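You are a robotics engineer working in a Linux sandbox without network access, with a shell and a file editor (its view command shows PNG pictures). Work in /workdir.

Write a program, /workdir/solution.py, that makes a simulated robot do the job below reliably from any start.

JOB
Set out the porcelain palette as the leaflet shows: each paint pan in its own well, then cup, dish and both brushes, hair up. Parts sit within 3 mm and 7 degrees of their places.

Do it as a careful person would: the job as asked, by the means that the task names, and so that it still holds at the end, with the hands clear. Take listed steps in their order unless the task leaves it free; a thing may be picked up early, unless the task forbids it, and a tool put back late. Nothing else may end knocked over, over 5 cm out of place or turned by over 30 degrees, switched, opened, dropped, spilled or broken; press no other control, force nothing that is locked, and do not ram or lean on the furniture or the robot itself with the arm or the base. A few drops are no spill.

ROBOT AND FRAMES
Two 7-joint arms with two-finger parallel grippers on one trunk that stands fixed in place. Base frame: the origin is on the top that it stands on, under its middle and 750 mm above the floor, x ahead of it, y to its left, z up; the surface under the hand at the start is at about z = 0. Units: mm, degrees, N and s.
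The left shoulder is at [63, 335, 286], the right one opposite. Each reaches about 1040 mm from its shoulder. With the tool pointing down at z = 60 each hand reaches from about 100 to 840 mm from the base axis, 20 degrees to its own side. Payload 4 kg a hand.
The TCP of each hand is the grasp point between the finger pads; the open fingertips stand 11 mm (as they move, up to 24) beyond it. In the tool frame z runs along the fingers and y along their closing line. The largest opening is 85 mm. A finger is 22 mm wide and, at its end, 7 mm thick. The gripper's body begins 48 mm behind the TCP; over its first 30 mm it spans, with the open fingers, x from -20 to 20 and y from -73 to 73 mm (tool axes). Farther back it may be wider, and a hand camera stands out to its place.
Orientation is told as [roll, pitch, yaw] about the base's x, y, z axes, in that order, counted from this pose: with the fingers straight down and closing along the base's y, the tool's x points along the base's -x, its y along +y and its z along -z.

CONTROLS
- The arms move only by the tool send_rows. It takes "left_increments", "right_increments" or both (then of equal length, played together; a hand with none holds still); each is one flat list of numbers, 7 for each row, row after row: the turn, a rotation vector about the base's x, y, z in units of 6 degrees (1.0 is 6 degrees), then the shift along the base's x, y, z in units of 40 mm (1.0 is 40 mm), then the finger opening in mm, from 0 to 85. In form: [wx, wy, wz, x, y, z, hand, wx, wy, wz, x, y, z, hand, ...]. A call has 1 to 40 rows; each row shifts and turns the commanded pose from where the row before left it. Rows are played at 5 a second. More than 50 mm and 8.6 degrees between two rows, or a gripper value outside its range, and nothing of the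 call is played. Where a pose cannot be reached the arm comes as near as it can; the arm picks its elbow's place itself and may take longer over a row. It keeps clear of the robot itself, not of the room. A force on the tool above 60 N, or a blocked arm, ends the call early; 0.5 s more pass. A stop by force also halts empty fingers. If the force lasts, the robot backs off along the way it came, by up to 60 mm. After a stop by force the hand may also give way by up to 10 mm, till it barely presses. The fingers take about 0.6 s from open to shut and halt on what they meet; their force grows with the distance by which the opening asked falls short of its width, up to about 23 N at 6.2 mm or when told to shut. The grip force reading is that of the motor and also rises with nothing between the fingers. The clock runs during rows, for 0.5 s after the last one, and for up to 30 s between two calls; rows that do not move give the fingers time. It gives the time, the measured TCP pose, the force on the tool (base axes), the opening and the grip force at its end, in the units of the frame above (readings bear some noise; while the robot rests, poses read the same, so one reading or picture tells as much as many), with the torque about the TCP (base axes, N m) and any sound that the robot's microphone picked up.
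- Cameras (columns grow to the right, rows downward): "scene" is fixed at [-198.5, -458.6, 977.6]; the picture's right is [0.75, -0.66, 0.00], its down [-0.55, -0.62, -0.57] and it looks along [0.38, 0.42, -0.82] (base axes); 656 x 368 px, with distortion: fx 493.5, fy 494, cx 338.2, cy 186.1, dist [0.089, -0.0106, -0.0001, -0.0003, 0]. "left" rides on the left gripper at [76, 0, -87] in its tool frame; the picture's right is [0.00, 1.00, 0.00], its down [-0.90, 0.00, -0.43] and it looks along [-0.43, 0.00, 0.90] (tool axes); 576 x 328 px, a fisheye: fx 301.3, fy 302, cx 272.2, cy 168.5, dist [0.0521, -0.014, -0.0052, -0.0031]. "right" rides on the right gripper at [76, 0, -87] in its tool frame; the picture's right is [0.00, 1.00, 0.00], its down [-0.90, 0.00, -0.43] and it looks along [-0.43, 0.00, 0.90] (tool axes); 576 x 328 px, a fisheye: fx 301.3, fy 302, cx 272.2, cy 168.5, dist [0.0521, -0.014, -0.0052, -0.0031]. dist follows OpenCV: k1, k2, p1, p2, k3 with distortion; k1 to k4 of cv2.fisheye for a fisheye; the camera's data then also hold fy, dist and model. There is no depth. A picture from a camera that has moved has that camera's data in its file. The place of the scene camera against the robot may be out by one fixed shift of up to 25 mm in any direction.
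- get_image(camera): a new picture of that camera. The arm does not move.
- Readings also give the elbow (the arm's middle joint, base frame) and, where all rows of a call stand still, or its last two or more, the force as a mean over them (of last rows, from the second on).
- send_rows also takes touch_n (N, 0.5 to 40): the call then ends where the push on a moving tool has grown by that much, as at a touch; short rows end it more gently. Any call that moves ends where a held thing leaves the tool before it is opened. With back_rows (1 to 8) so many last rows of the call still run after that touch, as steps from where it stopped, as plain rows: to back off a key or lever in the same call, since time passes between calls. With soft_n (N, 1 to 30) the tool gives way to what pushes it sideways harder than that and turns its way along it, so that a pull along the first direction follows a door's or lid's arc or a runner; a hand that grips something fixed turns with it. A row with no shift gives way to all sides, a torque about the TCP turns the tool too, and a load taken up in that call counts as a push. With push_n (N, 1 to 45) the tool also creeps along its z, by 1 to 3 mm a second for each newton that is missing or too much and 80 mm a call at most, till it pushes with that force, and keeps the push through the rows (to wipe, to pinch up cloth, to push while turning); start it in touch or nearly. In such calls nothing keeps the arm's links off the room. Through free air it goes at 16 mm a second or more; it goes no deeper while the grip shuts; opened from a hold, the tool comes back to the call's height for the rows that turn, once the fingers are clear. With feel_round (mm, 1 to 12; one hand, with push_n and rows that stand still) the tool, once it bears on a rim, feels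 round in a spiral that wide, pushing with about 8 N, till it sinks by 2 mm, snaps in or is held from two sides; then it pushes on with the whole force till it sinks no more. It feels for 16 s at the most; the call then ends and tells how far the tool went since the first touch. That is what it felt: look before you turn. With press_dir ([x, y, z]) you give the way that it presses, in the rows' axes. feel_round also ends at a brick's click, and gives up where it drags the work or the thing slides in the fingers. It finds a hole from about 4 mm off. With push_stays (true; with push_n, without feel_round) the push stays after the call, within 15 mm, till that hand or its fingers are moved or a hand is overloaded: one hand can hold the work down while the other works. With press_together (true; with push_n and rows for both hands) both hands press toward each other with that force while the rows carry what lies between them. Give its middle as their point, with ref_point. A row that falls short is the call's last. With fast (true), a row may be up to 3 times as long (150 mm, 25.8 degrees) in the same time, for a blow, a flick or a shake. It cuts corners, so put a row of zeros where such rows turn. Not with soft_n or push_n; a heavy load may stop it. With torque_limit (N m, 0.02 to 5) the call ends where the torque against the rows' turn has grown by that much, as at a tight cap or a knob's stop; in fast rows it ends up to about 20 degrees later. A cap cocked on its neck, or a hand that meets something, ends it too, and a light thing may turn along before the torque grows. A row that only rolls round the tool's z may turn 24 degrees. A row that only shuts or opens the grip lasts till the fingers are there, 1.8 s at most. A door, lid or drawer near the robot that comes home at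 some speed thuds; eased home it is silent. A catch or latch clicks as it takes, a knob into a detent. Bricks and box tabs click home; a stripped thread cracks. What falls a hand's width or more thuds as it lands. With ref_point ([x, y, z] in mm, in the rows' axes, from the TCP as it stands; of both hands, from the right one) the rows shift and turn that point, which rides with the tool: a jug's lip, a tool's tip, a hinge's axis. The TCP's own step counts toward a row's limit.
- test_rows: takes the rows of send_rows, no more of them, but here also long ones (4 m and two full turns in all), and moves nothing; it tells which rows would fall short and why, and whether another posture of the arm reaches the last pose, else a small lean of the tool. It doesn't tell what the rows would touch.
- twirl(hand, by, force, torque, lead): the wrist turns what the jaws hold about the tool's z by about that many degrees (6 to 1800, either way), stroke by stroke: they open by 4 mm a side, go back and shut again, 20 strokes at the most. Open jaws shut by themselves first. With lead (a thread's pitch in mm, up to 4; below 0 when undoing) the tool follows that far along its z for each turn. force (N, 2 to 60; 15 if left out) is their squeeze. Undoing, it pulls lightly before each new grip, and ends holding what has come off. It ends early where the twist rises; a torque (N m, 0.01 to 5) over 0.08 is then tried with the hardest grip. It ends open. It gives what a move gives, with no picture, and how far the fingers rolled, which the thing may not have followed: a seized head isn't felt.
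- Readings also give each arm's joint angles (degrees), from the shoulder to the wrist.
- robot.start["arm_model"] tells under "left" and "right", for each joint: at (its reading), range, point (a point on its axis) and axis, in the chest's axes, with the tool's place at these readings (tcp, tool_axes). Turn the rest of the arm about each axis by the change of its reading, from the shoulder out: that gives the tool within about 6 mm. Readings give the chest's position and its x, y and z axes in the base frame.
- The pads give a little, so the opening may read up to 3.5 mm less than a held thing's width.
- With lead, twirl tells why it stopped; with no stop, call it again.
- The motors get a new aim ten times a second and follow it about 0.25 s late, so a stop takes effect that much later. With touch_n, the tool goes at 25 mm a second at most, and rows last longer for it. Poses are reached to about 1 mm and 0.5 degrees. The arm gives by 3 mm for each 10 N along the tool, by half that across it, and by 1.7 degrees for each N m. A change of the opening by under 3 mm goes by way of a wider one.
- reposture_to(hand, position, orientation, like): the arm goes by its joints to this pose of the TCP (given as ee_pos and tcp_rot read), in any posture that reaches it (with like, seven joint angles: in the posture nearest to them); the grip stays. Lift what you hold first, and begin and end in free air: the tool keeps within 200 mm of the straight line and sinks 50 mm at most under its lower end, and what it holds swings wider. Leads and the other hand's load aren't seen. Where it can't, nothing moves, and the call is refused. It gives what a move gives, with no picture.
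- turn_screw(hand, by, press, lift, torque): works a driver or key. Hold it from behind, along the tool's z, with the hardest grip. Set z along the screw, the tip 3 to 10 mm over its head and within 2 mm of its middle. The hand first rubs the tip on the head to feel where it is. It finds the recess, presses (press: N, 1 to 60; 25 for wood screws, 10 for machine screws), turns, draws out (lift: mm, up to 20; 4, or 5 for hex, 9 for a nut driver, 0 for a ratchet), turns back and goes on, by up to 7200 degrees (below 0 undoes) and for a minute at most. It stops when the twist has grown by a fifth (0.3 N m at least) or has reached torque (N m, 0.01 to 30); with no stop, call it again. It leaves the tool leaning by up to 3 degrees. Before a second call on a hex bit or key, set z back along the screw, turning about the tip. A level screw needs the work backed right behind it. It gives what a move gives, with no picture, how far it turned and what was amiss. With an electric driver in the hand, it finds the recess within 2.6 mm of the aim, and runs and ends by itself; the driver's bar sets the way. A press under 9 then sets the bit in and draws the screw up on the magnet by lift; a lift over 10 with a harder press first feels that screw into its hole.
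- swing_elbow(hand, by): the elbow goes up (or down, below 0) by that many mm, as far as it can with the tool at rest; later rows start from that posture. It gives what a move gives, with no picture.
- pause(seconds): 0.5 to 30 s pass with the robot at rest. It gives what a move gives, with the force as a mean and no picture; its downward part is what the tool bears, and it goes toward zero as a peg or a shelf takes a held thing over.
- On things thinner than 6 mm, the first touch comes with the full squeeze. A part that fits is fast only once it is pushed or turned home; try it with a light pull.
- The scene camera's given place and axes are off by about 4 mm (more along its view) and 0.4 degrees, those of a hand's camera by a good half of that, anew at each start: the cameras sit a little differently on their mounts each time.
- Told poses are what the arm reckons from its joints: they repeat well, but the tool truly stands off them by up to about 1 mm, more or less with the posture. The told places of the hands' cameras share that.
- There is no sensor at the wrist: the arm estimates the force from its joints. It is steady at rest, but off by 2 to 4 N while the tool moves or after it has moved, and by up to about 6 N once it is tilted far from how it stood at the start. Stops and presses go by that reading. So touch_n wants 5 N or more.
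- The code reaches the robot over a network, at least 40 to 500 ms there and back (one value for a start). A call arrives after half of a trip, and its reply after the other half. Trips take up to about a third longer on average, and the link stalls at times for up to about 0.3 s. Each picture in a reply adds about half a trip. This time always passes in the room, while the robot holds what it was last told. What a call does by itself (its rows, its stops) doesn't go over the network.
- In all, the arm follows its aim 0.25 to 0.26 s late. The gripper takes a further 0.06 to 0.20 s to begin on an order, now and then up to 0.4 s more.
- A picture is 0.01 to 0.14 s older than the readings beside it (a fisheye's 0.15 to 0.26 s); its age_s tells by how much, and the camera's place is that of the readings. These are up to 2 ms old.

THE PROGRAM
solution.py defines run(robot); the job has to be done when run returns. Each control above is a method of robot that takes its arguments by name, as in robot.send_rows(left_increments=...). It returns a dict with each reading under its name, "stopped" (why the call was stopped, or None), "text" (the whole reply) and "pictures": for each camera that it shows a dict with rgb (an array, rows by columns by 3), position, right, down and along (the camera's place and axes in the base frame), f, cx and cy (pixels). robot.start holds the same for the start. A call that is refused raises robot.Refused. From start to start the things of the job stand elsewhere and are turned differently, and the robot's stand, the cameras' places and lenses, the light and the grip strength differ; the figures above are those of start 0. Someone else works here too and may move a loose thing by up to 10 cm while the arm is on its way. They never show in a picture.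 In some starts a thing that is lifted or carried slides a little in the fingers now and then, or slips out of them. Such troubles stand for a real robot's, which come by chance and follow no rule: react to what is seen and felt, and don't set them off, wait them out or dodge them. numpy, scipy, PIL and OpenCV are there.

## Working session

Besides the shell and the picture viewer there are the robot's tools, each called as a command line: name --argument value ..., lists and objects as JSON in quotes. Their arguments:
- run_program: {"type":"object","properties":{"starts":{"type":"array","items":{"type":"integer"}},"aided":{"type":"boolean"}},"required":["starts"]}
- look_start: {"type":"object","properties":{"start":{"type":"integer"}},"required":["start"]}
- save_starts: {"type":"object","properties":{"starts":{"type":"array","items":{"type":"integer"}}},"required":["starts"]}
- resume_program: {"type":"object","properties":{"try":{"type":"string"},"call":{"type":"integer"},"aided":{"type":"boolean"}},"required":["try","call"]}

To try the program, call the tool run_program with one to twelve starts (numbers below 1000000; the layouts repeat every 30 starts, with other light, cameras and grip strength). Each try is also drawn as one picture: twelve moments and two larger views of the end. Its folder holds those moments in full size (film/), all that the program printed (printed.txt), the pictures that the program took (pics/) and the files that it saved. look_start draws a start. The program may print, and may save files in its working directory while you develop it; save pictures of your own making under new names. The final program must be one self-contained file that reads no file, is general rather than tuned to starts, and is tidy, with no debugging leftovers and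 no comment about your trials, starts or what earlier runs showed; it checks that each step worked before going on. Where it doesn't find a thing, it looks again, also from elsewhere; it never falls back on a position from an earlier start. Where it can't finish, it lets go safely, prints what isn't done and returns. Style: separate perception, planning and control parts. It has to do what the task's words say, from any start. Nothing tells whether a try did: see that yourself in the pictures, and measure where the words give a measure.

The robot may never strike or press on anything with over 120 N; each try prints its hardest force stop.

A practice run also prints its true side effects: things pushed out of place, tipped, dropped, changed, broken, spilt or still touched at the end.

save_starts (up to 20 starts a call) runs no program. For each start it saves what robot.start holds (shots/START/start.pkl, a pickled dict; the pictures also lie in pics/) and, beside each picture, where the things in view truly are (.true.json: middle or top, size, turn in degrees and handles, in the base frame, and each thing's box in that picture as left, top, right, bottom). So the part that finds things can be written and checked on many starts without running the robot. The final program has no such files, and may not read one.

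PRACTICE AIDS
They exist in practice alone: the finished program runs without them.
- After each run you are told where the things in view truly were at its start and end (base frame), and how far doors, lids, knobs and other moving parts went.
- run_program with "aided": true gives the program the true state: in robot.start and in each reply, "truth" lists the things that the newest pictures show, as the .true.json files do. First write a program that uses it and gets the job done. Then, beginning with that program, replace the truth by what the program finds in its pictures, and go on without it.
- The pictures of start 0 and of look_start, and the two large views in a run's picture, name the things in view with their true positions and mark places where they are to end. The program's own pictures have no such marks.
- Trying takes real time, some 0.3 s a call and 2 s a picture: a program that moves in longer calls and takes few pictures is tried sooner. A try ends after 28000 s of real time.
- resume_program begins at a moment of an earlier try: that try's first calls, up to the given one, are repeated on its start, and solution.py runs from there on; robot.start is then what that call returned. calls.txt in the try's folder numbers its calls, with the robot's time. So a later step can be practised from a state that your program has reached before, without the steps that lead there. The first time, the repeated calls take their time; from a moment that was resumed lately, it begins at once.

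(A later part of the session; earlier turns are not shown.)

```bash
cd /workdir && cat src/34_search.py src/36_strays.py
```

```text
# ----------------------------------------------------------------------------
# Perception: searching views for things
# ----------------------------------------------------------------------------


def level_grid(low, high, step, height):
    """Points over the table; the first index runs along x and the second along y."""
    x, y = np.meshgrid(np.arange(low[0], high[0], step), np.arange(low[1], high[1], step), indexing="ij")
    return np.stack([x, y, np.full_like(x, height)], -1)


def share_of_views(views, grid, test, blockers=()):
    """For each point, the share of the views in which its colour passes a test; NaN if unseen."""
    passed, seen = np.zeros(grid.shape[:2]), np.zeros(grid.shape[:2])
    for view in views:
        sees = view.sees(grid, blockers)
        seen += sees
        passed += sees & test(view.colours(grid))
    return np.where(seen > 0, passed / np.maximum(seen, 1), np.nan)


def best_pattern(grid, values, patches, yaws):
    """Where a pattern of patches (x, y, length, width, weight) collects most of a map's values."""
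    step = grid[1, 0, 0] - grid[0, 0, 0]
    best = (-np.inf, None)
    for yaw in yaws:
        reach = int(max(math.hypot(abs(x) + length / 2, abs(y) + width / 2)
                        for x, y, length, width, _ in patches) / step) + 1
        local = carry(turn(-Z * yaw), level_grid((-reach, -reach), (reach + 1, reach + 1), 1.0, 0) * step)
        kernel = 0
        for x, y, length, width, weight in patches:
            cover = np.clip(((length / 2, width / 2) - np.abs(local[..., :2] - (x, y))) / step + 0.5, 0, 1).prod(-1)
            kernel = kernel + weight * cover / cover.sum()
        scores = cv2.filter2D(values.astype(np.float32), -1, kernel.astype(np.float32), borderType=cv2.BORDER_CONSTANT)
        index = np.unravel_index(scores.argmax(), scores.shape)
        if scores[index] > best[0]:
            best = (float(scores[index]), flat_pose(*grid[index][:2], 0, yaw))
    return best


def find_table(views):
    """The table's low and high corners in x and y, as far as the views show it."""
    grid = level_grid((100, -1100), (1100, 1100), 6.0, 0)
    labels, _ = ndimage.label(ndimage.binary_opening(share_of_views(views, grid, is_table) > 0.55, iterations=2))
    if not labels.any():
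        return None
    top = labels == np.bincount(labels[labels > 0]).argmax()
    x = grid[top.sum(1) > 0.25 * top.sum(1).max(), 0, 0]
    y = grid[0, top.sum(0) > 0.35 * top.sum(0).max(), 1]
    return np.array([0.0, y.min()]), np.array([x.max(), y.max()])


def find_leaflet(views, table):
    """The middle of the leaflet's lower edge, with x pointing behind it."""
    grid = level_grid(*table, 3.0, 0)
    white = np.nan_to_num(share_of_views(views, grid, is_white))
    ends = [(10, sign * (LEAFLET_WIDTH / 2 + 15), 20, 30, -0.2) for sign in (1, -1)]
    patches = [(10, 0, 20, LEAFLET_WIDTH, 1.0), (-10, 0, 20, LEAFLET_WIDTH, -0.6)] + ends
    score, foot = best_pattern(grid, white, patches, np.arange(-30, 31, 2))
    return foot if score > 0.5 else None


def find_palette(views, table, blockers):
    """The palette's rough pose: a white oblong, turned so that its sockets' holes fall on dark spots."""
    grid = level_grid(*table, 3.0, PALETTE_TOP)
    white = np.nan_to_num(share_of_views(views, grid, is_white, blockers), nan=0.3)
    length, width = PALETTE.size[:2]
    patches = [(0, 0, length - 40, width - 40, 0.2)]
    for sign, (inset, weight) in itertools.product((1, -1), ((-6, 0.2), (6, -0.25))):
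        patches += [(sign * (length / 2 + inset), 0, 12, width, weight), (0, sign * (width / 2 + inset), length, 12, weight)]
    score, pose = best_pattern(grid, white, patches, np.arange(0, 180, 2))
    if score < 0.45:
        return None

    def hole_darkness(palette):
        total = 0.0
        for view, name in itertools.product(views, BRUSH_NAMES):
            around = level_grid((-10, -10), (11, 11), 2.0, SOCKET_TOP) + np.r_[SEATS[name][1][:2, 3], 0]
            points = carry(palette, around)
            if view.sees(points, blockers).all():
                brightness = view.colours(points)[..., 1]
                total += 1 - np.percentile(brightness, 5) / np.percentile(brightness, 80)
        return total

    return max((pose, pose @ turn(Z * 180)), key=hole_darkness)


class EdgeMap:
    """A view seen from above, with its edges as complex numbers of twice their direction."""

    HEIGHT, STEP, BORDER = 15.0, 1.5, 60

    def __init__(self, view, table):
        self.eye = view.eye
        border = self.STEP * self.BORDER
        reach = min(1.3 * self.eye[2], 480) + border
        low = np.maximum(self.eye[:2] - reach, table[0] - border)
        high = np.maximum(np.minimum(self.eye[:2] + reach, table[1] + border), low + 20)
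        coarse = level_grid(low, high, 4 * self.STEP, self.HEIGHT)
        self.grid = cv2.resize(coarse, None, fx=4, fy=4)
        rgb = view.sample(cv2.resize(view.project(coarse).astype(np.float32), None, fx=8, fy=8))
        rgb = cv2.GaussianBlur(rgb, (0, 0), 1.0)
        along_y, along_x = (cv2.Sobel(rgb, -1, *order, scale=0.25 / self.STEP) for order in ((1, 0), (0, 1)))
        parts = [cv2.transform(part, np.ones((1, 3))) for part in (along_x ** 2 - along_y ** 2, 2 * along_x * along_y)]
        real, imaginary, self.rgb = (cv2.resize(image, self.grid.shape[1::-1], interpolation=cv2.INTER_AREA)
                                     for image in (*parts, rgb))
        self.strength = np.hypot(real, imaginary)
        self.field = (real + 1j * imaginary) / (self.strength + 15.0)
        on_table = ((self.grid[..., :2] > low + border) & (self.grid[..., :2] < high - border - 12)).all(-1)
        self.usable = on_table & (cv2.resize(view.frames(coarse).astype(np.float32), None, fx=4, fy=4) > 0.99)

    def nearby(self, values, width):
        """The mean of a map over a square of that many mm round each point."""
        return ndimage.uniform_filter(np.asarray(values, np.float32), int(width / self.STEP) | 1)

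    def matches(self, sides, height, yaws, seeds, least, apart, plain=()):
        """Flat poses at which all sides of an outline lie on edges, and the plain points on none."""
        scale = (self.eye[2] - self.HEIGHT) / max(self.eye[2] - height, 0.6 * self.eye[2])
        cells = np.flatnonzero(seeds & self.usable)

        def at(values, points):
            offsets = np.round(points[:, :2] * scale / self.STEP).astype(int) @ (values.shape[1], 1)
            return values.ravel().take(offsets[:, None] + cells, mode="clip")

        rough = self.strength / (self.strength + 400.0)
        best, best_yaw = np.zeros(len(cells)), np.zeros(len(cells))
        for yaw in yaws:
            spin = turn(Z * yaw)
            scores = []
            for side in sides:
                expected = ((carry(spin, side[:, 2]) @ (1, -1j, 0)) ** 2).astype(np.complex64)
                scores.append((at(self.field, carry(spin, side[:, 0])) * expected[:, None]).real.mean(0))
            score = 0.6 * np.mean(scores, 0) + 0.4 * np.min(scores, 0)
            if len(plain):
                score -= 0.5 * at(rough, carry(spin, plain)).mean(0)
            best_yaw[score > best] = yaw
            best = np.maximum(best, score)
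        places = self.eye + (self.grid.reshape(-1, 3)[cells] - self.eye) / scale
        found = []
        while len(best) and best.max() > least:
            index = best.argmax()
            found.append((float(best[index]), flat_pose(*places[index, :2], 0, best_yaw[index])))
            best[np.linalg.norm(places - places[index], axis=1) < apart] = 0
        return found


def sides_of(outline):
    """The straight sides of a rectangle's outline."""
    return [outline[outline[:, 2] @ out > 0.5] for out in (X, -X, Y, -Y)]


def lying(flat, axis_height):
    """The pose of a brush whose handle has its middle at a flat pose, with the hair along its x."""
    return flat @ shift(-HANDLE_LENGTH / 2, 0, axis_height) @ turn(Y * 90)


@dataclass
class Sighting:
    kind: Kind
    pose: np.ndarray
    distance: float
    name: str = None
    misfits: np.ndarray = None


FLAT_SPREAD = (4, 4, 0.01, 0.01, 0.01, 8)


def table_around(view, kind, pose, blockers):
    """The share of a ring round a thing that shows bare table, and the table's colour there."""
    ring = carry(pose, rectangle(Z * kind.size[2] / 2, kind.size[0] + 26, kind.size[1] + 26, 3.0)[:, 0])
    colours = view.colours(ring)[view.sees(ring, [*blockers, kind.box(pose, 2)])]
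    bare = colours[is_table(colours)]
    return len(bare) / max(len(colours), 12), np.median(bare, 0) if len(bare) else None


def shows_whole(view, kind, pose, blockers):
    outline = np.concatenate([edges for edges, _ in SHAPES[kind](carry(inverse(pose), view.eye))])
    return view.slant(place_of(pose)) < 52 and view.sees(carry(pose, outline[:, 0]), blockers).mean() > 0.93


def standing_candidates(edges, kind):
    bare = edges.nearby(is_table(edges.rgb), 90) > 0.3
    if kind is PAN:
        seeds = bare & (edges.nearby(edges.strength, 5) < 500) & (edges.nearby(np.abs(edges.field), 36) > 0.2)
        sides = sides_of(rectangle(0 * Z, 20.0, 31.0, 5.0))
        return edges.matches(sides, 15.0, range(0, 180, 10), seeds, 0.45, 17, PAINT_CORE[::3])
    if kind is DISH:
        seeds = bare & (edges.nearby(is_pale(edges.rgb), 40) > 0.6)
        return edges.matches(sides_of(rectangle(0 * Z, 48.0, 48.0, 7.0)), 20.0, range(0, 90, 6), seeds, 0.6, 40)
    seeds = bare & (edges.nearby(is_bluish(edges.rgb), 55) > 0.1)
    return edges.matches(np.split(circle(0 * Z, 24.0, 36), 6), 50.0, [0], seeds, 0.65, 40)


def sight_standing(view, kind, guess, strength, blockers):
    """The sighting of a pan, the cup or the dish on the table, if a closer check bears a guess out."""
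    bare, table_colour = table_around(view, kind, guess, blockers)
    if bare < 0.5 or not shows_whole(view, kind, guess, blockers):
        return None
    distance = gap_between(view.pose, guess)
    reach = 900 / distance + 1
    fit = fit_pose(view, SHAPES[kind], guess, FLAT_SPREAD, (reach, reach / 2 + 1, 2), blockers)
    if strength + fit.support < 1.1:
        return None
    pose = fit.pose if gap_between(fit.pose, guess) < 5 else guess
    if kind is not PAN:
        return Sighting(kind, pose, distance, kind.name)
    paint = np.median(view.colours(carry(pose, PAINT_CORE)), 0)
    return Sighting(kind, pose, distance, misfits=paint_misfits(paint, table_colour))


def spot_brushes(view, edges, blockers):
    """Sightings of brushes that lie on their rest or on the table."""
    flanks = sides_of(rectangle(0 * Z, HANDLE_LENGTH, BRUSH.size[0], 8.0))[2:]
    sides = [half for flank in flanks for half in np.array_split(flank, 2)]
    sightings = []
    for name, is_handle in zip(BRUSH_NAMES, (is_scarlet, is_black)):
        handle = is_handle(edges.rgb)
        seeds = handle & (edges.nearby(handle, 24) < 0.6)
        guesses = []
        for _, flat in edges.matches(sides, edges.HEIGHT, np.arange(0, 180, 2.5), seeds, 0.6, 20):
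            beside = carry(flat, [(x, y, edges.HEIGHT) for x in range(-40, 41, 5) for y in (-12, 12)])
            height = AXIS_ON_REST if is_wood(view.colours(beside)).mean() > 0.4 else BRUSH.size[0] / 2
            flat[:2, 3] += (flat[:2, 3] - view.eye[:2]) * (edges.HEIGHT - height) / (view.eye[2] - edges.HEIGHT)
            guesses += [brush_along(view, flat @ turn(Z * angle), height, is_handle) for angle in (0, 180)]
        score, guess = max(guesses, key=lambda entry: entry[0], default=(0, None))
        if score > 0.6 and shows_whole(view, BRUSH, guess, blockers):
            fit = fit_pose(view, brush_shape, guess, (0.01, 3, 3, 2, 0.01, 0.01), (5, 4, 3, 2), blockers,
                           pivot=guess @ shift(z=HANDLE_LENGTH / 2))
            if fit.support > 0.4:
                sightings.append(Sighting(BRUSH, fit.pose, gap_between(view.pose, fit.pose), name))
    return sightings


def brush_along(view, flat, axis_height, is_handle):
    """Slides along a line to where a whole handle ends in a bright ferrule; gives a score and the pose."""
    colours = view.colours(carry(flat, level_grid((-140, -3), (190, 3.1), 1.0, axis_height)))
    handle, brightness = is_handle(colours).mean(1) > 0.25, np.log(colours[:, 1:-1, 2].mean(1) + 10)
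    starts = np.arange(10, 150)

    def mean(values, first, last):
        return values[starts[:, None] + np.arange(first, last)].mean(1)

    length, ferrule_end = round(HANDLE_LENGTH), round(FERRULE_END)
    ferrule = mean(brightness, length, ferrule_end)
    steps = [ferrule - mean(brightness, first, first + 10) for first in (length - 10, ferrule_end)]
    whole = mean(handle, 0, length) ** 3 * (1 - mean(handle, -12, -4))
    scores = (np.min(steps, 0) + np.mean(steps, 0)) * whole
    return scores.max(), lying(flat @ shift(starts[scores.argmax()] - 140.5 + length / 2), axis_height)


def spot_things(view, table, blockers):
    """All that a view shows; of two sightings that overlap, the larger or clearer one counts."""
    edges = EdgeMap(view, table)
    sightings = spot_brushes(view, edges, blockers)
    taken = [BRUSH.box(sighting.pose, 6) for sighting in sightings]
    for kinds in ((CUP, DISH), (PAN,)):
        candidates = [(*candidate, kind) for kind in kinds for candidate in standing_candidates(edges, kind)]
        for strength, guess, kind in sorted(candidates, key=lambda candidate: -candidate[0]):
            if any(box.hides(view.eye, carry(guess, Z * (kind.size[2] - 1))) for box in taken):
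                continue
            sighting = sight_standing(view, kind, guess, strength, blockers)
            sightings += [sighting] if sighting else []
            if sighting or strength > 0.7:
                taken.append(kind.box(guess, 6))
    return sightings


# ----------------------------------------------------------------------------
# Perception: finding a part that has fallen and may lie in any pose
# ----------------------------------------------------------------------------

OTHER_FACES = [turn(axis * angle) for axis, angle in ((X, 90), (X, -90), (Y, 90), (Y, -90), (Y, 180))]


class Skin:
    """Patches all over a part, about its middle: places, outward directions, areas, and which are coloured."""

    def __init__(self, kind):
        size = np.array(kind.size) * ((0.88, 0.88, 1) if kind.same_at is ANY_TURN else 1)
        counts = np.maximum(np.round(size / max(np.median(size) / 4.5, 5.0)), 1).astype(int)
        patches = []
        for axis, sign in itertools.product(range(3), (1, -1)):
            spans = [((np.arange(count) + 0.5) / count - 0.5) * length for count, length in zip(counts, size)]
            spans[axis] = [sign * size[axis] / 2]
            area = np.delete(size / counts, axis).prod()
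            patches += [(*point, *sign * np.eye(3)[axis], area) for point in itertools.product(*spans)]
        patches = np.array(patches, np.float32)
        patches = patches[patches[:, 2] + size[2] / 2 < FERRULE_END]
        self.points, self.outward, self.areas = patches[:, :3], patches[:, 3:6], patches[:, 6]
        heights = self.points[:, 2] + size[2] / 2
        self.coloured = heights > PAINT_TOP if kind is PAN else heights < HANDLE_LENGTH


def unlikeness(rgb, colour):
    """How much colours differ from a given one, shade counting for less than hue."""
    ratio = np.log(rgb + 12) - np.log(np.minimum(colour, 255) + 12)
    shade = ratio.mean(-1, keepdims=True)
    return (((ratio - shade) / 0.1) ** 2).sum(-1) + (shade[..., 0] / 0.35) ** 2


class StrayMap:
    """What it speaks for, in one view, if a white or a coloured patch covers a place on the table."""

    STEP = 1.5

    def __init__(self, view, name, low, high, palette, known):
        self.eye, self.low = view.eye.astype(np.float32), np.asarray(low, np.float32)
        self.grid = level_grid(low, high, self.STEP, 0)
        rgb, seen, on_palette = view.colours(self.grid), view.sees(self.grid, known), palette.hides(view.eye, self.grid)
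        bare = rgb[is_table(rgb) & view.frames(self.grid)]
        table = np.median(bare, 0) if len(bare) else np.array(TABLE_RGB, float)
        light = table[0] / TABLE_RGB[0] * np.sqrt(table / TABLE_RGB * TABLE_RGB[0] / table[0])
        white = np.min([unlikeness(rgb, light * shade) for shade in (SHELL_RGB, SHADED_SHELL_RGB)], 0)
        ground, coloured = unlikeness(rgb, table), unlikeness(rgb, light * COLOURS[name])
        usual = np.where(on_palette, white, ground)
        gains = [np.clip((np.minimum(usual, 30) - misfit) / 6, -1, 1) * seen for misfit in (white, coloured)]
        gains = [np.where(gain > 0, gain * np.clip(0.5 + (other - own) / 6, 0.2, 1), gain)
                 for gain, own, other in zip(gains, (white, coloured), (coloured, white))]
        self.gains = np.pad(np.array(gains, np.float32)[:, 1:-1, 1:-1], ((0, 0), (1, 1), (1, 1)))

    def odd_places(self, heights, random):
        """Points at those heights that lie before something that is neither table nor palette."""
        odd = ndimage.uniform_filter(self.gains.max(0), 4).ravel().clip(0) ** 4 + 1e-9
        places = self.grid.reshape(-1, 3)[random.choice(len(odd), len(heights), p=odd / odd.sum(dtype=float))]
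        return places + (self.eye - places) * heights[:, None] / self.eye[2]

    def gain_and_area(self, skin, points, outward):
        """For each pose of a skin: the sum of the gains under its patches, and the area that they cover."""
        sight = self.eye - points
        scale = self.eye[2] / sight[..., 2]
        area = skin.areas * np.maximum((sight * outward).sum(-1), 0) * scale ** 3 / self.eye[2]
        cells = np.round((self.eye[:2] - sight[..., :2] * scale[..., None] - self.low) / self.STEP).astype(int)
        x, y = np.moveaxis(np.clip(cells, 0, np.array(self.gains.shape[1:]) - 1), -1, 0)
        return (area * self.gains[skin.coloured.astype(int), x, y]).sum(-1), area.sum(-1)


def fit_stray(maps, kind):
    """The pose in which a part best explains what is odd in some views, and how well it does.

    Many likely poses are drawn; the best are kept and varied, by less in each round.
    """
    random, skin, count = np.random.default_rng(0), Skin(kind), 6000 // len(maps) * len(maps)
    faces = [turn(Y * 90)] if kind is BRUSH else [np.eye(4)] * 3 + OTHER_FACES * (kind is PAN)
    turns = (Rotation.from_rotvec(Z * random.uniform(0, 360, (count, 1)), degrees=True)
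             * Rotation.from_rotvec(random.normal(0, 4 if kind is BRUSH else 12, (count, 3)), degrees=True)
             * Rotation.from_matrix(np.array(faces)[random.integers(len(faces), size=count), :3, :3]))
    heights = min(kind.size) / 2 + random.uniform(0, 22, count // len(maps))
    middles = np.concatenate([each.odd_places(heights, random) for each in maps])
    for spread in np.geomspace(1, 0.08, 16):
        axes = turns.as_matrix().transpose(0, 2, 1).astype(np.float32)
        points, outward = skin.points @ axes + middles[:, None].astype(np.float32), skin.outward @ axes
        gain, area = np.sum([each.gain_and_area(skin, points, outward) for each in maps], 0)
        lowest = points[..., 2].min(1)
        scores = gain - area * (np.maximum(-lowest, 0) + np.maximum(lowest - 26, 0)) / 20
        best = np.argsort(-scores)[:120]
        pose, share = make_pose(middles[best[0]], axes[best[0]].T), gain[best[0]] / area[best[0]]
        kept = np.tile(best, 12)
        jitter = random.normal(0, spread, (len(kept), 6)) * (np.arange(len(kept)) >= len(best))[:, None]
        middles = middles[kept] + jitter[:, :3] * 4 + axes[kept, 2] * jitter[:, :1] * 12 * (kind is BRUSH)
        turns = Rotation.from_rotvec(jitter[:, 3:] * (5 if kind is BRUSH else 15), degrees=True) * turns[kept]
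    return pose @ shift(z=-kind.size[2] / 2), float(share)
```

```bash
cd /workdir && cat src/40_world.py src/60_control.py
```

```text
# ----------------------------------------------------------------------------
# Perception: what is known about the table
# ----------------------------------------------------------------------------

CLOSE_VIEW = 300.0


@dataclass(eq=False)
class Part:
    """A loose part that has been seen. Pans have no name of their own: their colours decide."""
    kind: Kind
    pose: np.ndarray
    name: str
    seen_from: float
    trust: int = 0
    misfits: np.ndarray = 0.0
    astray: bool = False  # it doesn't stand on the table as it should, and its pose is rough

    def middle(self):
        return carry(self.pose, Z * self.kind.size[2] / 2)


def lay_of_the_land(views):
    """The world that a survey shows, as yet without its loose parts; None if something is missing."""
    table = find_table(views)
    leaflet = None if table is None else find_leaflet(views, table)
    palette = None if leaflet is None else find_palette(views, table, [leaflet_box(leaflet), *fixed_robot_boxes()])
    return None if palette is None else World(table, leaflet, palette)


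class World:
    def __init__(self, table, leaflet, palette):
        behind_leaflet = leaflet[0, 3] + LEAFLET_DEPTH
        self.table = (table[0], np.array([max(table[1][0], behind_leaflet), table[1][1]]))
        self.leaflet, self.palette = leaflet, palette
        self.rest = None
        self.parts = []
        self.placed = []
        self.doubted = set()  # names of parts that were put into their seats but aren't seen there

    def seat(self, name):
        return self.palette @ SEATS[name][1]

    def placed_boxes(self, margin, kinds=(PAN, CUP, DISH, BRUSH)):
        return [SEATS[name][0].box(self.seat(name), margin) for name in self.placed if SEATS[name][0] in kinds]

    def fixed_screens(self):
        return [leaflet_box(self.leaflet), *fixed_robot_boxes()]

    def screens(self):
        """What may stand between a camera and the palette."""
        return [*self.fixed_screens(), *socket_boxes(self.palette), *self.placed_boxes(2.0, (CUP, DISH, BRUSH))]

    def table_screens(self):
        """What may stand between a camera and the table top."""
        return [*self.screens(), PALETTE.box(self.palette @ shift(z=2)), *self.placed_boxes(2.0, (PAN,))]

    def sight_palette(self, view, blockers=()):
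        """The palette's pose as a view shows it, or None if it isn't near where it was."""
        shape, blockers = partial(palette_shape, self.placed), [*self.screens(), *blockers]
        near, far = (fit_pose(view, shape, self.palette, (off, off, 0.5, 0.08, 0.08, off / 3), reaches, blockers)
                     for off, reaches in ((1.2, (5, 3, 2)), (8.0, (16, 10, 5, 3, 2))))
        fit = far if far.agreeing > 1.15 * near.agreeing + 5 else near
        if fit.support < 0.5 and fit.in_view > 20:
            return None
        if fit.agreeing > 60:
            self.palette = levelled(fit.pose)
        return fit.pose

    def search_palette(self, views):
        """Looks for the palette anywhere in some views, and tells whether it was found."""
        guess = find_palette(views, self.table, self.fixed_screens())
        if guess is None:
            return False
        fits = [fit_pose(view, partial(palette_shape, self.placed), guess @ turn(Z * angle),
                         (8, 8, 0.3, 0.05, 0.05, 3), (12, 8, 5, 3, 2), self.fixed_screens())
                for view in views for angle in (0, 180)]
        fit = max(fits, key=lambda fit: fit.agreeing)
        if fit.support > 0.55:
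            self.palette = levelled(fit.pose)
        return fit.support > 0.55

    def seating(self, view, name):
        """Whether a view shows a part in its seat; None if it doesn't show enough of the seat."""
        kind, seat = SEATS[name]
        others = [SEATS[other][0].box(self.seat(other), 1.0) for other in self.placed if other != name]
        blockers = [*self.fixed_screens(), *socket_boxes(self.palette), PALETTE.box(self.palette), *others]
        palette = self.sight_palette(view, [kind.box(self.seat(name), 2.0)])
        if palette is None:
            return None
        seat = palette @ seat
        spread = (1.5, 1.5, 1.0, 2, 2, 0.01) if kind is BRUSH else (2, 2, 0.2, 0.2, 0.2, 3)
        fit = fit_pose(view, SHAPES[kind], seat, spread, (6, 4, 2), blockers)
        if fit.in_view < 22:
            return None
        return fit.support > 0.5 and gap_between(fit.pose, seat) < 2.0

    def sight_stray(self, views, name, around, reach):
        """The pose of a fallen part within some reach of a place, or None."""
        (_, right), (far, left) = self.table
        low, high = np.maximum(around[:2] - reach, (-60, right + 20)), np.minimum(around[:2] + reach, (far, left - 20))
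        if not views or (high - low).min() < 30:
            return None
        sought = self.part_named(name)
        known = [*self.screens(), *self.placed_boxes(1.5)]
        known += [part.kind.box(part.pose, 3) for part in self.parts if part is not sought]
        known += [REST.box(self.rest, 3)] if self.rest is not None and name not in BRUSH_NAMES else []
        maps = [StrayMap(view, name, low, high, PALETTE.box(self.palette), known) for view in views]
        pose, share = fit_stray(maps, SEATS[name][0])
        return pose if share > 0.25 else None

    def add_stray(self, name, pose):
        """Takes note of a fallen part, unless it has been seen standing properly, there or elsewhere."""
        kind, seen = SEATS[name][0], self.part_named(name)
        stray = Part(kind, pose, None if kind is PAN else name, 0.0, 3, 2.0 * (np.array(PAN_NAMES) != name), True)
        if seen is not None:
            gap = np.linalg.norm(seen.middle() - stray.middle())
            if gap > 25 or (gap < 5 and angle_between(seen.pose[:3, 2], pose[:3, 2]) < 12):
                return
        self.forget(seen)
        self.parts.append(stray)

    def take_in(self, view):
        """Brings the parts up to date with a view, and gives those that it shows."""
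        screens = self.table_screens()
        shown = [self.register(sighting) for sighting in spot_things(view, self.table, screens)]
        for part in self.parts:
            others = [other.kind.box(other.pose) for other in self.parts if other is not part]
            if (part not in shown and gap_between(view.pose, part.pose) < CLOSE_VIEW
                    and view.slant(part.middle()) < 42 and shows_whole(view, part.kind, part.pose, screens + others)):
                part.trust -= 1
        self.parts = [part for part in self.parts if part.trust > 0]
        self.locate_rest()
        return shown

    def register(self, sighting):
        alike = [part for part in self.parts
                 if (part.kind, part.name) == (sighting.kind, sighting.name) and not part.astray]
        part = min(alike, key=lambda part: gap_between(part.pose, sighting.pose), default=None)
        if part is None or gap_between(part.pose, sighting.pose) > (40 if part.kind is BRUSH else 15):
            part = Part(sighting.kind, sighting.pose, sighting.name, sighting.distance)
            self.parts.append(part)
        if sighting.distance < max(part.seen_from, CLOSE_VIEW):
            part.pose, part.seen_from = sighting.pose, sighting.distance
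        if sighting.kind is PAN:
            part.misfits = part.misfits + sighting.misfits
        part.trust = min(part.trust + 1, 3)
        return part

    def locate_rest(self):
        """The rest lies under the brushes, the red one on its right half."""
        middles = []
        for name, aside in zip(BRUSH_NAMES, (25, -25)):
            brush = self.part_named(name)
            if brush is not None and not brush.astray and abs(brush.pose[2, 3] - AXIS_ON_REST) < 2:
                hair = brush.pose[:3, 2]
                middle = carry(brush.pose, Z * REST_MIDDLE) + np.cross(Z, hair) * aside
                middles.append((brush.seen_from, flat_pose(*middle[:2], 0, bearing_of(hair))))
        if middles:
            self.rest = min(middles, key=lambda middle: middle[0])[1]

    def part_named(self, name):
        if name not in PAN_NAMES:
            return max((part for part in self.parts if part.name == name),
                       key=lambda part: (part.trust, -part.seen_from), default=None)
        wanted = [pan for pan in PAN_NAMES if pan not in self.placed or pan == name]
        pans = [part for part in self.parts if part.kind is PAN]
        costs = np.full((len(wanted), len(pans) + len(wanted)), 3.0)
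        for column, pan in enumerate(pans):
            misfits = pan.misfits - pan.misfits.min()
            costs[:, column] = misfits[[PAN_NAMES.index(other) for other in wanted]] - 0.3 * pan.trust
        column = linear_sum_assignment(costs)[1][wanted.index(name)]
        return pans[column] if column < len(pans) else None

    def forget(self, part):
        self.parts = [other for other in self.parts if other is not part]

    def missing(self):
        return [name for name in SEATS if name not in self.placed and self.part_named(name) is None]

    def obstacles(self, apart_from=None):
        """Everything that a hand has to keep clear of, with room for what is uncertain."""
        (_, right), (far, left) = self.table
        level = np.eye(4)
        boxes = [Box(level, (-500, -2000, -100), (2000, 2000, 0)),
                 Box(level, (far - 5, -2000, 0), (2000, 2000, 2000)),
                 Box(level, (-500, -2000, 0), (2000, right + 5, 2000)),
                 Box(level, (-500, left + 100, 0), (2000, 2000, 2000)),
                 leaflet_box(self.leaflet).grown(5), PALETTE.box(self.palette), *socket_boxes(self.palette),
                 *(box.grown(8) for box in fixed_robot_boxes()), *self.placed_boxes(1.0)]
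        boxes += [part.kind.box(part.pose, 1.5) for part in self.parts if part is not apart_from]
        boxes += [SEATS[name][0].box(self.seat(name), 5) for name in self.doubted]
        if self.rest is not None:
            length, width, height = REST.size
            boxes.append(Box(self.rest, (-length / 2, -width / 2, 0), (length / 2, width / 2, REST_PLATE)))
            boxes += [Box(self.rest, (sign * 44, -width / 2, 0), (sign * length / 2, width / 2, height))
                      for sign in (1, -1)]
        return boxes


# ----------------------------------------------------------------------------
# Control
# ----------------------------------------------------------------------------

ROW_SHIFT, ROW_TURN, MOST_ROWS = 40.0, 6.0, 40
HOME_JOINTS = [0, -5, 0, 85, 0, 100, 0]


class Setback(Exception):
    """A step didn't work out; the part at hand has to be looked for and tried anew."""


class OutOfReach(Setback):
    """The arm can't make a move that was planned."""


class Misgrip(Setback):
    """The fingers didn't find the part as it was seen."""


class Jammed(Setback):
    """A part, held as it is, doesn't go into its seat."""


class Hand:
    """One arm with its gripper and camera. Every move starts from the measured pose."""

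    def __init__(self, robot, side):
        self.robot, self.side = robot, side
        self.reply = robot.start
        self.asked_opening = FULL_OPENING
        picture = robot.start["pictures"].get(side) or robot.get_image(camera=side)["pictures"][side]
        self.camera = Camera(picture, self.pose)
        self.load = None

    def reading(self, name):
        return self.reply[f"{self.side}_{name}"]

    @property
    def pose(self):
        axes = Rotation.from_euler("xyz", self.reading("tcp_rot"), degrees=True).as_matrix()
        return make_pose(self.reading("ee_pos"), axes) @ TOOL_DOWN

    @property
    def stance(self):
        return stance_of(self.pose, self.side)

    @property
    def width(self):
        return float(self.reading("grip_width"))

    @property
    def eye(self):
        return place_of(self.pose @ self.camera.mount)

    def holds(self):
        return self.load is not None and self.width > self.load.width - 4.5

    def balls(self, opening=None):
        """The room that the hand takes up, with what it holds."""
        return hand_balls(max(self.width, opening or 0)) if self.load is None else self.load.balls

    def is_parked(self):
        return np.abs(self.stance - parking_stance(self.side)).max() < 5

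    def is_wound_up(self):
        """Whether the arm's own choices have taken it far from the posture that is planned with."""
        upright_elbow = arm_posture(self.side, self.stance[None])[1][0]
        return abs(self.reading("joint angles")[2]) > 55 or np.linalg.norm(upright_elbow - self.reading("elbow")) > 130

    def command(self, control, **arguments):
        try:
            self.reply = control(**arguments)
        except self.robot.Refused as refusal:
            raise OutOfReach(f"the {self.side} arm refused: {refusal}") from None

    def look(self):
        picture = self.robot.get_image(camera=self.side)["pictures"][self.side]
        return View(self.camera, self.pose, self.width, picture["rgb"])

    def rows(self, poses, opening):
        rows = []
        for start, end in zip([self.pose, *poses], poses):
            rows.append([*turn_between(start, end) / ROW_TURN, *(end - start)[:3, 3] / ROW_SHIFT, opening])
        return rows

    def increments(self, rows):
        return {f"{self.side}_increments": [round(float(value), 5) for row in rows for value in row]}

    def send(self, rows, **options):
        """Plays rows and tells why they were stopped, or None."""
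        for first in range(0, len(rows), MOST_ROWS):
            self.command(self.robot.send_rows, **self.increments(rows[first:first + MOST_ROWS]), **options)
            if self.reply["stopped"]:
                break
        return self.reply["stopped"]

    def still(self, count):
        return [[0, 0, 0, 0, 0, 0, self.asked_opening]] * count

    def can_follow(self, path):
        """Asks the robot whether every stance of a path is within reach."""
        path = [self.stance, *path]
        coarse = (in_steps(path, 80 * scale, 20 * scale) for scale in itertools.count(1))
        poses = [tool_pose(step) for step in next(steps for steps in coarse if len(steps) <= MOST_ROWS)]
        try:
            return "every row is in reach" in self.robot.test_rows(**self.increments(self.rows(poses, 50)))
        except self.robot.Refused:
            return False

    def move(self, path, opening=None, step=36.0, settle=1, **options):
        """Follows a path of stances, easing into its end, and tells why it was stopped, or None."""
        if opening is not None:
            self.asked_opening = opening
        steps = list(in_steps([self.stance, *path], step, 7.5))
        if step > 10:
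            steps.insert(-1, 0.25 * [self.stance, *steps][-2] + 0.75 * steps[-1])
        rows = self.rows([tool_pose(stance) for stance in steps], self.asked_opening)
        return self.send(rows + self.still(settle), **options)

    def move_to_touch(self, path, step, force):
        return self.move(path, step=step, touch_n=force) is not None

    def lower_to_touch(self, stance, beyond):
        """Goes down gently, at most so far beyond a stance, and gives the height over it that is left."""
        self.move_to_touch([raised(stance, -beyond)], 2.0, 6)
        return self.stance[2] - stance[2]

    def set_fingers(self, opening):
        self.asked_opening = opening
        self.send(self.still(3))

    def feel_for_hole(self, radius):
        self.send(self.still(2), push_n=8, feel_round=radius, press_dir=[0, 0, -1])

    def unwind(self):
        """Goes by the joints, a little at a time, to the parking stance in the planned posture."""
        position = [float(value) for value in parking_stance(self.side)[:3]]
        joints = np.array(self.reading("joint angles"), float)
        for like in np.linspace(joints, HOME_JOINTS, 2 + int(abs(joints[2]) / 60))[1:]:
            self.command(self.robot.reposture_to, hand=self.side, position=position, orientation=[0, 0, 180],
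                         like=[round(float(angle), 1) for angle in like])
```

```bash
cd /workdir && cat src/50_planning.py
```

```text
# ----------------------------------------------------------------------------
# Planning
# ----------------------------------------------------------------------------
# The fingers always close along a level line, so five numbers, a stance, give the tool's pose:
# x, y and z of the TCP, the bearing of the camera's side, and the lean of the fingers toward it.

HOVER_DISTANCE = 70.0
LIFT = 52.0  # clears all that stands on the table
WAITING_HEIGHTS = {PAN: LIFT, CUP: LIFT, DISH: 66.0, BRUSH: 54.0}
BRUSH_GRIP_AT = 65.0
GRIP_HEIGHTS = {PAN: 7.5, DISH: 9.0, CUP: 28.0}


def tool_axes(stances):
    bearing, lean = np.radians(np.asarray(stances, float)[..., 3:]).T
    ahead = np.stack([np.cos(bearing), np.sin(bearing), 0 * bearing], -1)
    cosine, sine = np.cos(lean)[..., None], np.sin(lean)[..., None]
    return np.stack([cosine * ahead + sine * Z, np.cross(ahead, Z), sine * ahead - cosine * Z], -1)


def tool_pose(stance):
    return make_pose(stance[:3], tool_axes(stance))


def stance_of(pose, side):
    """The stance nearest to a pose, its bearing within half a turn of the arm's own."""
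    ahead = unit(np.cross(Z, pose[:3, 1]))
    outward = bearing_of(pose[:3, 3] - WRIST_TO_TCP * pose[:3, 2] - SHOULDERS[side])
    lean = math.degrees(math.atan2(pose[:3, 2] @ ahead, -pose[2, 2]))
    return np.array([*pose[:3, 3], outward + wrap(bearing_of(ahead) - outward), lean])


def raised(stance, height):
    return stance + np.array([0, 0, height, 0, 0])


def backed_off(stance, distance):
    return stance - np.r_[tool_axes(stance)[:, 2] * distance, 0, 0]


def stance_with_camera_over(point, height, bearing, lean):
    """A stance from which the hand's camera, at a height over a point, has it in the middle of its picture."""
    axes = tool_axes([0, 0, 0, bearing, lean])
    sight = axes @ (-0.36, 0, 0.93)
    return np.r_[point + sight * height / sight[2] - axes @ (76, 0, -87), bearing, lean]


def parking_stance(side):
    return np.array([340.0, SIDES[side] * 320.0, 500.0, 0.0, 0.0])


def survey_stances(side):
    """Stances from which one hand's camera sees its half of the table."""
    mirror = (1, SIDES[side], 1, SIDES[side], 1)
    return np.array([(330, 325, 330, 10, 0), (500, 320, 330, 0, 0), (480, 60, 330, -20, 0),
                     (320, 100, 330, -40, 0), (330, 260, 330, 80, 0)], float) * mirror


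def search_points(table, first):
    """Points to look at for a lost part: round a likely place, then all over the table."""
    (_, right), (far, left) = table
    points = [np.array([x, y, 0]) for x in np.arange(120, far - 80, 170) for y in np.arange(right + 120, left, 190)]
    if first is None:
        return sorted(points, key=lambda point: point[1])
    return [first * (1, 1, 0)] * 3 + sorted(points, key=lambda point: np.linalg.norm(point - first))


def in_steps(stances, length, angle):
    """A path cut into steps of at most that length and angle, without its first stance."""
    steps = []
    for start, end in zip(stances, stances[1:]):
        change = end - start
        count = math.ceil(max(np.linalg.norm(change[:3]) / length, np.linalg.norm(change[3:]) / angle, 1e-6))
        steps += [start + change * step / count for step in range(1, count + 1)]
    return np.array(steps)


def arm_posture(side, stances):
    """The wrist, and the elbow when it stands upright, for each stance."""
    wrist = stances[:, :3] - WRIST_TO_TCP * tool_axes(stances)[:, :, 2]
    span = np.linalg.norm(wrist - SHOULDERS[side], axis=1, keepdims=True)
    toward = (wrist - SHOULDERS[side]) / span
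    along = np.minimum((span ** 2 + UPPER_ARM ** 2 - FOREARM ** 2) / (2 * span), UPPER_ARM)
    upward = unit(Z - toward * toward[:, 2:])
    return wrist, SHOULDERS[side] + toward * along + upward * np.sqrt(UPPER_ARM ** 2 - along ** 2)


def strain(side, stances):
    """How near each stance takes the arm to its limits: 0 is at ease, over 1 is out of range."""
    stances = np.atleast_2d(stances)
    wrist, elbow = arm_posture(side, stances)
    _, closing, fingers = tool_axes(stances).transpose(2, 0, 1)
    reach, forearm = wrist - SHOULDERS[side], unit(wrist - elbow)
    span = np.linalg.norm(reach, axis=1)
    outward = signed_angles(X, reach * (1, 1, 0), Z)
    hinge = unit(np.cross(forearm, fingers))
    bend = signed_angles(forearm, fingers, hinge)
    forearm_roll = signed_angles(unit(np.cross(Z, reach)), hinge, forearm)
    hand_roll = signed_angles(hinge, -closing, fingers)
    return np.max([0 * span, (320 - span) / 58, (span - 640) / 75, (bend - 92) / 20,
                   (np.abs(hand_roll) * np.minimum(bend / 25, 1) - 115) / 50,
                   (np.abs(wrap(forearm_roll + hand_roll)) - 90) / 55,
                   (np.abs(stances[:, 3] - outward) - 90) / 60, (np.abs(outward) - 90) / 30], 0)


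def hand_balls(opening):
    """Balls (x, y, z, radius) that fill the hand and its camera up to the wrist, in the tool's frame."""
    tip, gap = fingertip(opening), opening / 2
    finger = [(x, gap + 3.5, tip - back, 3.5) for x in (-7.5, 0, 7.5) for back in (3.5, 11, 19)]
    finger += [(x, gap + out, tip - back, radius) for x in (-5, 5)
               for out, back, radius in ((6, 29, 9), (13, 45, 15), (19, 62, 20))]
    finger.append((0, 28 + gap / 3, -72, 28))
    body = [(0, 0, -85, 42), (0, 0, -125, 48), (45, 0, -112, 30), (80, 0, -97, 34), (42, 0, -165, 46)]
    body += [(0, 0, -back, 52) for back in (170, 215, 260, WRIST_TO_TCP)]
    return np.array(finger + [(x, -y, z, radius) for x, y, z, radius in finger] + body)


def load_balls(kind, held):
    """Points all over a held thing, as balls without size."""
    x, y, z = kind.size
    spans = [np.linspace(low, high, math.ceil((high - low) / 20) + 1)
             for low, high in ((-x / 2, x / 2), (-y / 2, y / 2), (0, z))]
    points = carry(held, list(itertools.product(*spans)))
    return np.c_[points, np.zeros(len(points))]


@dataclass(eq=False)
class Grasp:
    """A hand on a part: its stance, the width between the pads, and the part's pose in the tool."""
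    part: Part
    side: str
    stance: np.ndarray
    width: float
    held: np.ndarray
    cost: float
    opening: float

    @property
    def hover(self):
        return backed_off(self.stance, HOVER_DISTANCE)

    @property
    def balls(self):
        return np.r_[hand_balls(self.width), load_balls(self.part.kind, self.held)]

    def waiting(self, release):
        """The stance over a release at which the part is clear of the palette and is looked at."""
        pose = tool_pose(release) @ self.held
        above = raised(release, max(WAITING_HEIGHTS[self.part.kind] - pose[2, 3], 30))
        return backed_off(above, 60) if self.part.kind is BRUSH and tilt_of(pose) < 25 else above

    def upright_lean(self):
        """The hand's lean at which the part stands upright."""
        return math.degrees(math.atan2(self.held[0, 2], -self.held[2, 2]))

    def righting(self):
        """The lean for letting a fallen part go, and the cost of choosing this grasp for it.

        The part is to come to rest as it should, or else on a face a quarter turn nearer to that.
        """
        lean = self.stance[4]
        to_go, cost = wrap(self.upright_lean() - lean), self.cost
        if self.part.kind is BRUSH or abs(to_go) > 110:
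            to_go -= math.copysign(90, to_go)
            cost += 3 * (self.width < max(self.part.kind.size[:2]))
        reached = float(np.clip(lean + to_go, -30, 50))
        short = abs(lean + to_go - reached)
        return reached, cost + (reached / 35) ** 2 + (short / 10) ** 2 if short < 26 else np.inf

    def is_like(self, other):
        return self.side == other.side and np.abs(self.stance - other.stance).max() < 6

    def tool_for_upright(self, goal, bearing):
        """The tool's pose, at a bearing, that stands the part upright at a goal."""
        axes = tool_axes([0, 0, 0, bearing, self.upright_lean()])
        return make_pose(place_of(goal) - axes @ place_of(self.held), axes)

    def stance_for(self, goal, now):
        """The stance near the present one that puts the part at a goal."""
        kind = self.part.kind
        if kind is BRUSH and goal[2, 2] > 0.9:
            return stance_of(self.tool_for_upright(goal, now[3]), self.side)
        turns = {CUP: [yaw_of(inverse(goal) @ tool_pose(now) @ self.held)], BRUSH: [0]}.get(kind, kind.same_at)
        poses = [goal @ turn(Z * angle) @ inverse(self.held) for angle in turns]
        stance = min((stance_of(pose, self.side) for pose in poses), key=lambda stance: abs(stance[3] - now[3]))
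        stance[:3] += place_of(goal) - place_of(tool_pose(stance) @ self.held)
        return stance


@dataclass
class Move:
    """A part's way from a grasp to a release, either in its seat or at a halt on the table."""
    grasp: Grasp
    release: np.ndarray
    course: list
    seats: bool


def centred(held, kind):
    """A part's pose in the tool once the closing fingers have centred and squared it."""
    across = held[1, :3] * (1, 1, 0) if kind in (BRUSH, CUP) else np.round(held[1, :3])
    now = held[:3, :3] @ unit(across)
    grip = carry(held, Z * (BRUSH_GRIP_AT if kind is BRUSH else kind.size[2] / 2))
    square = turn(unit(np.cross(now, Y)) * angle_between(now, Y))
    return shift(grip[0], 0, grip[2]) @ square @ shift(*-grip) @ held


def grip_stance(point, corner_height, bearing, lean, width):
    """The stance that has the pads on a point, with their lowest corner at a height."""
    axes = tool_axes([0, 0, 0, bearing, lean])
    tip = np.r_[point[:2], corner_height + FINGER_WIDTH / 2 * abs(axes[2, 0])]
    tip += unit(np.cross(Z, axes[:, 1])) * np.clip(lean / 5, -6, 6)
    return np.r_[tip - axes[:, 2] * fingertip(width), bearing, lean]


def ways_to_grip(part, for_table):
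    """Stances, widths and costs of the ways to grip a part, to seat it or to set it on the table."""
    if part.kind is BRUSH:
        point, hair = carry(part.pose, Z * BRUSH_GRIP_AT), bearing_of(part.pose[:3, 2])
        corner = max(point[2] - (3.0 if for_table else 9.5), 1.2)
        for (bearing, sign), lean in itertools.product(((hair, -1), (hair + 180, 1)), (30, 22, 38, 45)):
            yield (grip_stance(point, corner, bearing, sign * lean, BRUSH.size[0]), BRUSH.size[0],
                   abs(lean - 30) / 30 + (sign > 0))
        return
    if part.astray:
        yield from ways_to_grip_stray(part)
        return
    corner = part.pose[2, 3] + (GRIP_HEIGHTS[part.kind] if not for_table or part.kind is CUP else 2.5)
    leans = (0, 10, -10, 20, -20) + ((25, -25, 30, -30, 35, -35, 40, -40, 50) if for_table else ())
    for quarter, lean in itertools.product(np.arange(0, 4, 1 / 3 if part.kind is CUP else 1), leans):
        width = part.kind.size[1 - int(quarter) % 2]
        stance = grip_stance(place_of(part.pose), corner, yaw_of(part.pose) + 90 * quarter, lean, width)
        yield stance, width, (lean / 15) ** 2 + 0.5 * (width > min(part.kind.size[:2]))


def ways_to_grip_stray(part):
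    """The same for a pan, cup or dish in any pose: the fingers close across walls that stand about plumb."""
    if part.kind is CUP:
        lines = [unit(np.cross(part.pose[:3, 2], Z + 0.1 * side)) for side in (X, Y, -X, -Y)]
    else:
        lines = part.pose[:3, :2].T
    middle = part.middle()
    for line, width in zip(lines, itertools.cycle(part.kind.size[:2])):
        for sign, lean, above in itertools.product((1, -1), (0, 15, -15, 25, -25, -32, 40, 50), (-5.5, -0.5, 3.0)):
            if abs(line[2]) < 0.45:
                stance = grip_stance(middle, middle[2] + above, bearing_of(np.cross(Z, sign * line)), lean, width)
                yield stance, width, (lean / 35) ** 2 + 6 * abs(line[2]) + above / 6


class Planner:
    """Chooses grasps, releases and routes for one part among the present obstacles."""

    def __init__(self, world, part=None):
        self.world, self.part = world, part
        boxes = world.obstacles(apart_from=part)
        self.middles = np.array([box.pose[:3, 3] for box in boxes])
        self.axes = np.array([box.pose[:3, :3] for box in boxes])
        self.halves = np.array([box.half for box in boxes])
        self.paddings = np.array([[box.padding] for box in boxes])

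    def distances(self, points):
        """How far each point is from the nearest obstacle."""
        excess = np.abs((points.reshape(1, -1, 3) - self.middles[:, None]) @ self.axes) - self.halves[:, None]
        return (np.linalg.norm(np.maximum(excess, 0), axis=2) - self.paddings).min(0).reshape(points.shape[:-1])

    def clearance(self, stances, balls):
        stances = np.atleast_2d(stances)
        points = stances[:, None, :3] + balls[:, :3] @ tool_axes(stances).transpose(0, 2, 1)
        return float((self.distances(points) - balls[:, 3]).min())

    def can_slide(self, side, stance, opening):
        """Whether the open hand can go to and from a stance along its fingers."""
        way = np.array([backed_off(stance, distance) for distance in (0, 8, 20, 40, HOVER_DISTANCE)])
        return strain(side, way).max() <= 1 and self.clearance(way, hand_balls(opening)) > 0.8

    def grasps(self, part, stances_now, for_table=False):
        """The grasps that the arms can make, the easiest first."""
        found = []
        for (stance, width, cost), side in itertools.product(ways_to_grip(part, for_table), SIDES):
            pose = tool_pose(stance)
            stance = stance_of(pose, side)
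            effort = strain(side, stance)[0]
            if effort > 1:
                continue
            for narrowing, gap in enumerate((11, 7, 4.5)):
                if self.can_slide(side, stance, width + 2 * gap):
                    change = np.abs(backed_off(stance, HOVER_DISTANCE) - stances_now[side])
                    cost += 1.5 * effort ** 2 + 0.4 * narrowing ** 2 + 0.6 * min(change.sum() / 60, 1)
                    found.append(Grasp(part, side, stance, width, inverse(pose) @ part.pose, cost, width + 2 * gap))
                    break
        return sorted(found, key=lambda grasp: grasp.cost)

    def releases(self, grasp, goal):
        """Costs and stances at which a grasp can let its part go at a goal, the easiest first."""
        kind = grasp.part.kind
        if kind is BRUSH and goal[2, 2] > 0.9:
            poses = [grasp.tool_for_upright(goal, bearing) for bearing in ANY_TURN]
        else:
            turns = (0,) if kind is BRUSH else kind.same_at
            poses = [goal @ turn(Z * angle) @ inverse(grasp.held) for angle in turns]
        stances = np.array([stance_of(pose, grasp.side) for pose in poses])
        efforts = strain(grasp.side, stances)
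        costs = 1.5 * efforts ** 2 + np.abs(stances[:, 3] - grasp.stance[3]) / 200
        for index in np.argsort(costs):
            stance = stances[index]
            if (efforts[index] <= 1 and strain(grasp.side, grasp.waiting(stance))[0] <= 1
                    and self.can_slide(grasp.side, stance, release_opening(grasp.width))):
                yield costs[index], stance

    def transfers(self, grasps, goal):
        """Pairs of a grasp and a release that take a part to a goal, the easiest first."""
        found = []
        for grasp in grasps:
            if len(found) >= 3 and grasp.cost > min(cost for cost, _, _ in found):
                break
            found += [(grasp.cost + cost, grasp, stance)
                      for cost, stance in itertools.islice(self.releases(grasp, goal), 2)]
        return [(grasp, stance) for _, grasp, stance in sorted(found, key=lambda entry: entry[0])]

    def next_move(self, seat, stances_now, refused):
        """The easiest move that seats the part, or else one to a halt on the table; or None."""
        def grasps(for_table):
            return [grasp for grasp in self.grasps(self.part, stances_now, for_table)
                    if not any(grasp.is_like(other) for other in refused)]

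        if self.part.astray:
            return self.righting_move(grasps(True))
        for grasp, release in self.transfers(grasps(False), seat):
            if course := self.course(grasp, release):
                return Move(grasp, release, course, seats=True)
        choice = grasps(True)[:6]
        for spot in itertools.islice(self.free_spots(self.part.kind, (self.part.pose + seat)[:3, 3] / 2), 300):
            for grasp, release in self.transfers(choice, spot)[:1]:
                if (self.transfers(self.grasps(replace(self.part, pose=spot), stances_now), seat)
                        and (course := self.course(grasp, release))):
                    return Move(grasp, release, course, seats=False)
        return None

    def righting_move(self, grasps):
        """A move that takes a fallen part to open table and turns it the right way up, or None."""
        points = self.free_points(max(self.part.kind.size) / 2 + 40, (self.part.middle() + (340, 0, 0)) / 2)
        for grasp in sorted(grasps, key=lambda grasp: grasp.righting()[1])[:12]:
            lean, cost = grasp.righting()
            axes = tool_axes([0, 0, 0, 0, lean])
            height = 1.5 - (grasp.balls[:, :3] @ axes[2] - grasp.balls[:, 3]).min()
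            for point, turned in itertools.product(points[:30], (0, 30, -30, 60, -60, 100, -100)):
                release = stance_of(tool_pose(np.r_[point[:2], height, grasp.stance[3] + turned, lean]), grasp.side)
                if (cost < np.inf and strain(grasp.side, [release, grasp.waiting(release)]).max() < 0.9
                        and self.can_slide(grasp.side, release, release_opening(grasp.width))
                        and self.clearance(release, grasp.balls) > 1 and (course := self.course(grasp, release))):
                    return Move(grasp, release, course, seats=False)
        return None

    def course(self, grasp, release):
        """All stances from a grasp's hover to the retreat from a release, or None if there is no route."""
        lifted = raised(grasp.stance, LIFT)
        route = next(self.routes(grasp.side, lifted, grasp.waiting(release), grasp.balls), None)
        return route and [grasp.stance, lifted, *route, raised(release, 30), release,
                          backed_off(release, HOVER_DISTANCE)]

    def free_points(self, room, near):
        """Points on the table with that much room round them, the nearest first."""
        step, height = 7.5, 6.0
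        grid = level_grid((0, -600), (700, 601), step, height)
        free = ndimage.distance_transform_edt(self.distances(grid) > height - 0.1) * step > room
        points = grid[::4, ::4][free[::4, ::4]]
        points = points[(np.abs(points[:, :2] - (340, 0)) <= (160, 400)).all(1)]
        return points[np.argsort(np.linalg.norm(points[:, :2] - near[:2], axis=1))]

    def free_spots(self, kind, near):
        """Poses on open table where a part could wait, the nearest first."""
        for point in self.free_points(max(kind.size) / 2 + 30, near):
            for yaw in range(0, 360 if kind is BRUSH else 180, 180 if kind is CUP else 30):
                flat = flat_pose(*point[:2], 0, yaw)
                yield lying(flat, BRUSH.size[0] / 2) if kind is BRUSH else flat

    def viewpoints(self, side, point, height, spin, best_lean=5.0):
        """Stances from which a hand's camera looks at a point, with its wrist turned by about spin."""
        options, toward_middle = [], unit(np.r_[(380, SHOULDERS[side][1] / 2) - point[:2], 0])
        for bearing, lean, higher, inward in itertools.product(range(0, 360, 20), range(-30, 31, 15), (0, 70), (0, 70)):
            aim = point + inward * toward_middle
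            stance = stance_of(tool_pose(stance_with_camera_over(aim, height + higher, bearing, lean)), side)
            turned = stance[3] - bearing_of(stance[:3] - SHOULDERS[side])
            options.append((abs(turned - spin) / 40 + abs(lean - best_lean) / 25 + higher / 70 + inward / 50, stance))
        efforts = strain(side, np.array([stance for _, stance in options]))
        for index in np.argsort([cost for cost, _ in options] + efforts):
            stance = options[index][1]
            if efforts[index] < 0.9 and self.clearance(stance, hand_balls(FULL_OPENING)) > 20:
                yield stance

    def routes(self, side, start, goal, balls):
        """Clear paths from one stance to another: straight up, across, maybe by a waypoint, and down."""
        waypoints = [None] + list(level_grid((180, -360), (540, 361), 80.0, 0).reshape(-1, 3)[:, :2])
        ways = []
        for rise, waypoint in itertools.product((0, 30, 70, 130, 200), waypoints):
            floor = min(start[2], goal[2]) + rise
            across = [raised(stance, max(floor - stance[2], 0)) for stance in (start, goal)]
            if waypoint is not None:
                first, second = (np.linalg.norm(stance[:2] - waypoint) for stance in across)
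                middle = across[0] + (across[1] - across[0]) * first / (first + second + 1e-6)
                across.insert(1, np.r_[waypoint, middle[2:]])
            length = np.linalg.norm(np.diff(across, axis=0)[:, :3], axis=1).sum()
            ways.append((length + 3 * rise + 30 * (waypoint is not None), across))
        limit = max(1.05, strain(side, start)[0] + 0.05)
        room = min(7.0, self.clearance([raised(start, 100), raised(goal, 100)], balls) - 2)
        for _, across in sorted(ways, key=lambda way: way[0]):
            path = [start, *across, goal]
            if (strain(side, in_steps(path, 30, 15)).max() <= limit
                    and self.clearance(in_steps([across[0], *across], 60, 25), balls) > room
                    and self.clearance(in_steps(across, 12, 6), balls) > room):
                yield path[1:]


def aim_after_touch(target, eye, pose, kind, excess):
    """The target corrected for a part that met the rim so much higher than expected.

    A picture tells the direction of a part well and its distance badly, so the part truly is
    that much lower along the line of sight.
    """
    sight = carry(pose, Z * kind.size[2]) - eye
    return target + np.r_[sight / sight[2] * np.clip(excess, -2, 2), 0, 0]


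def release_opening(width):
    return width + 9
```

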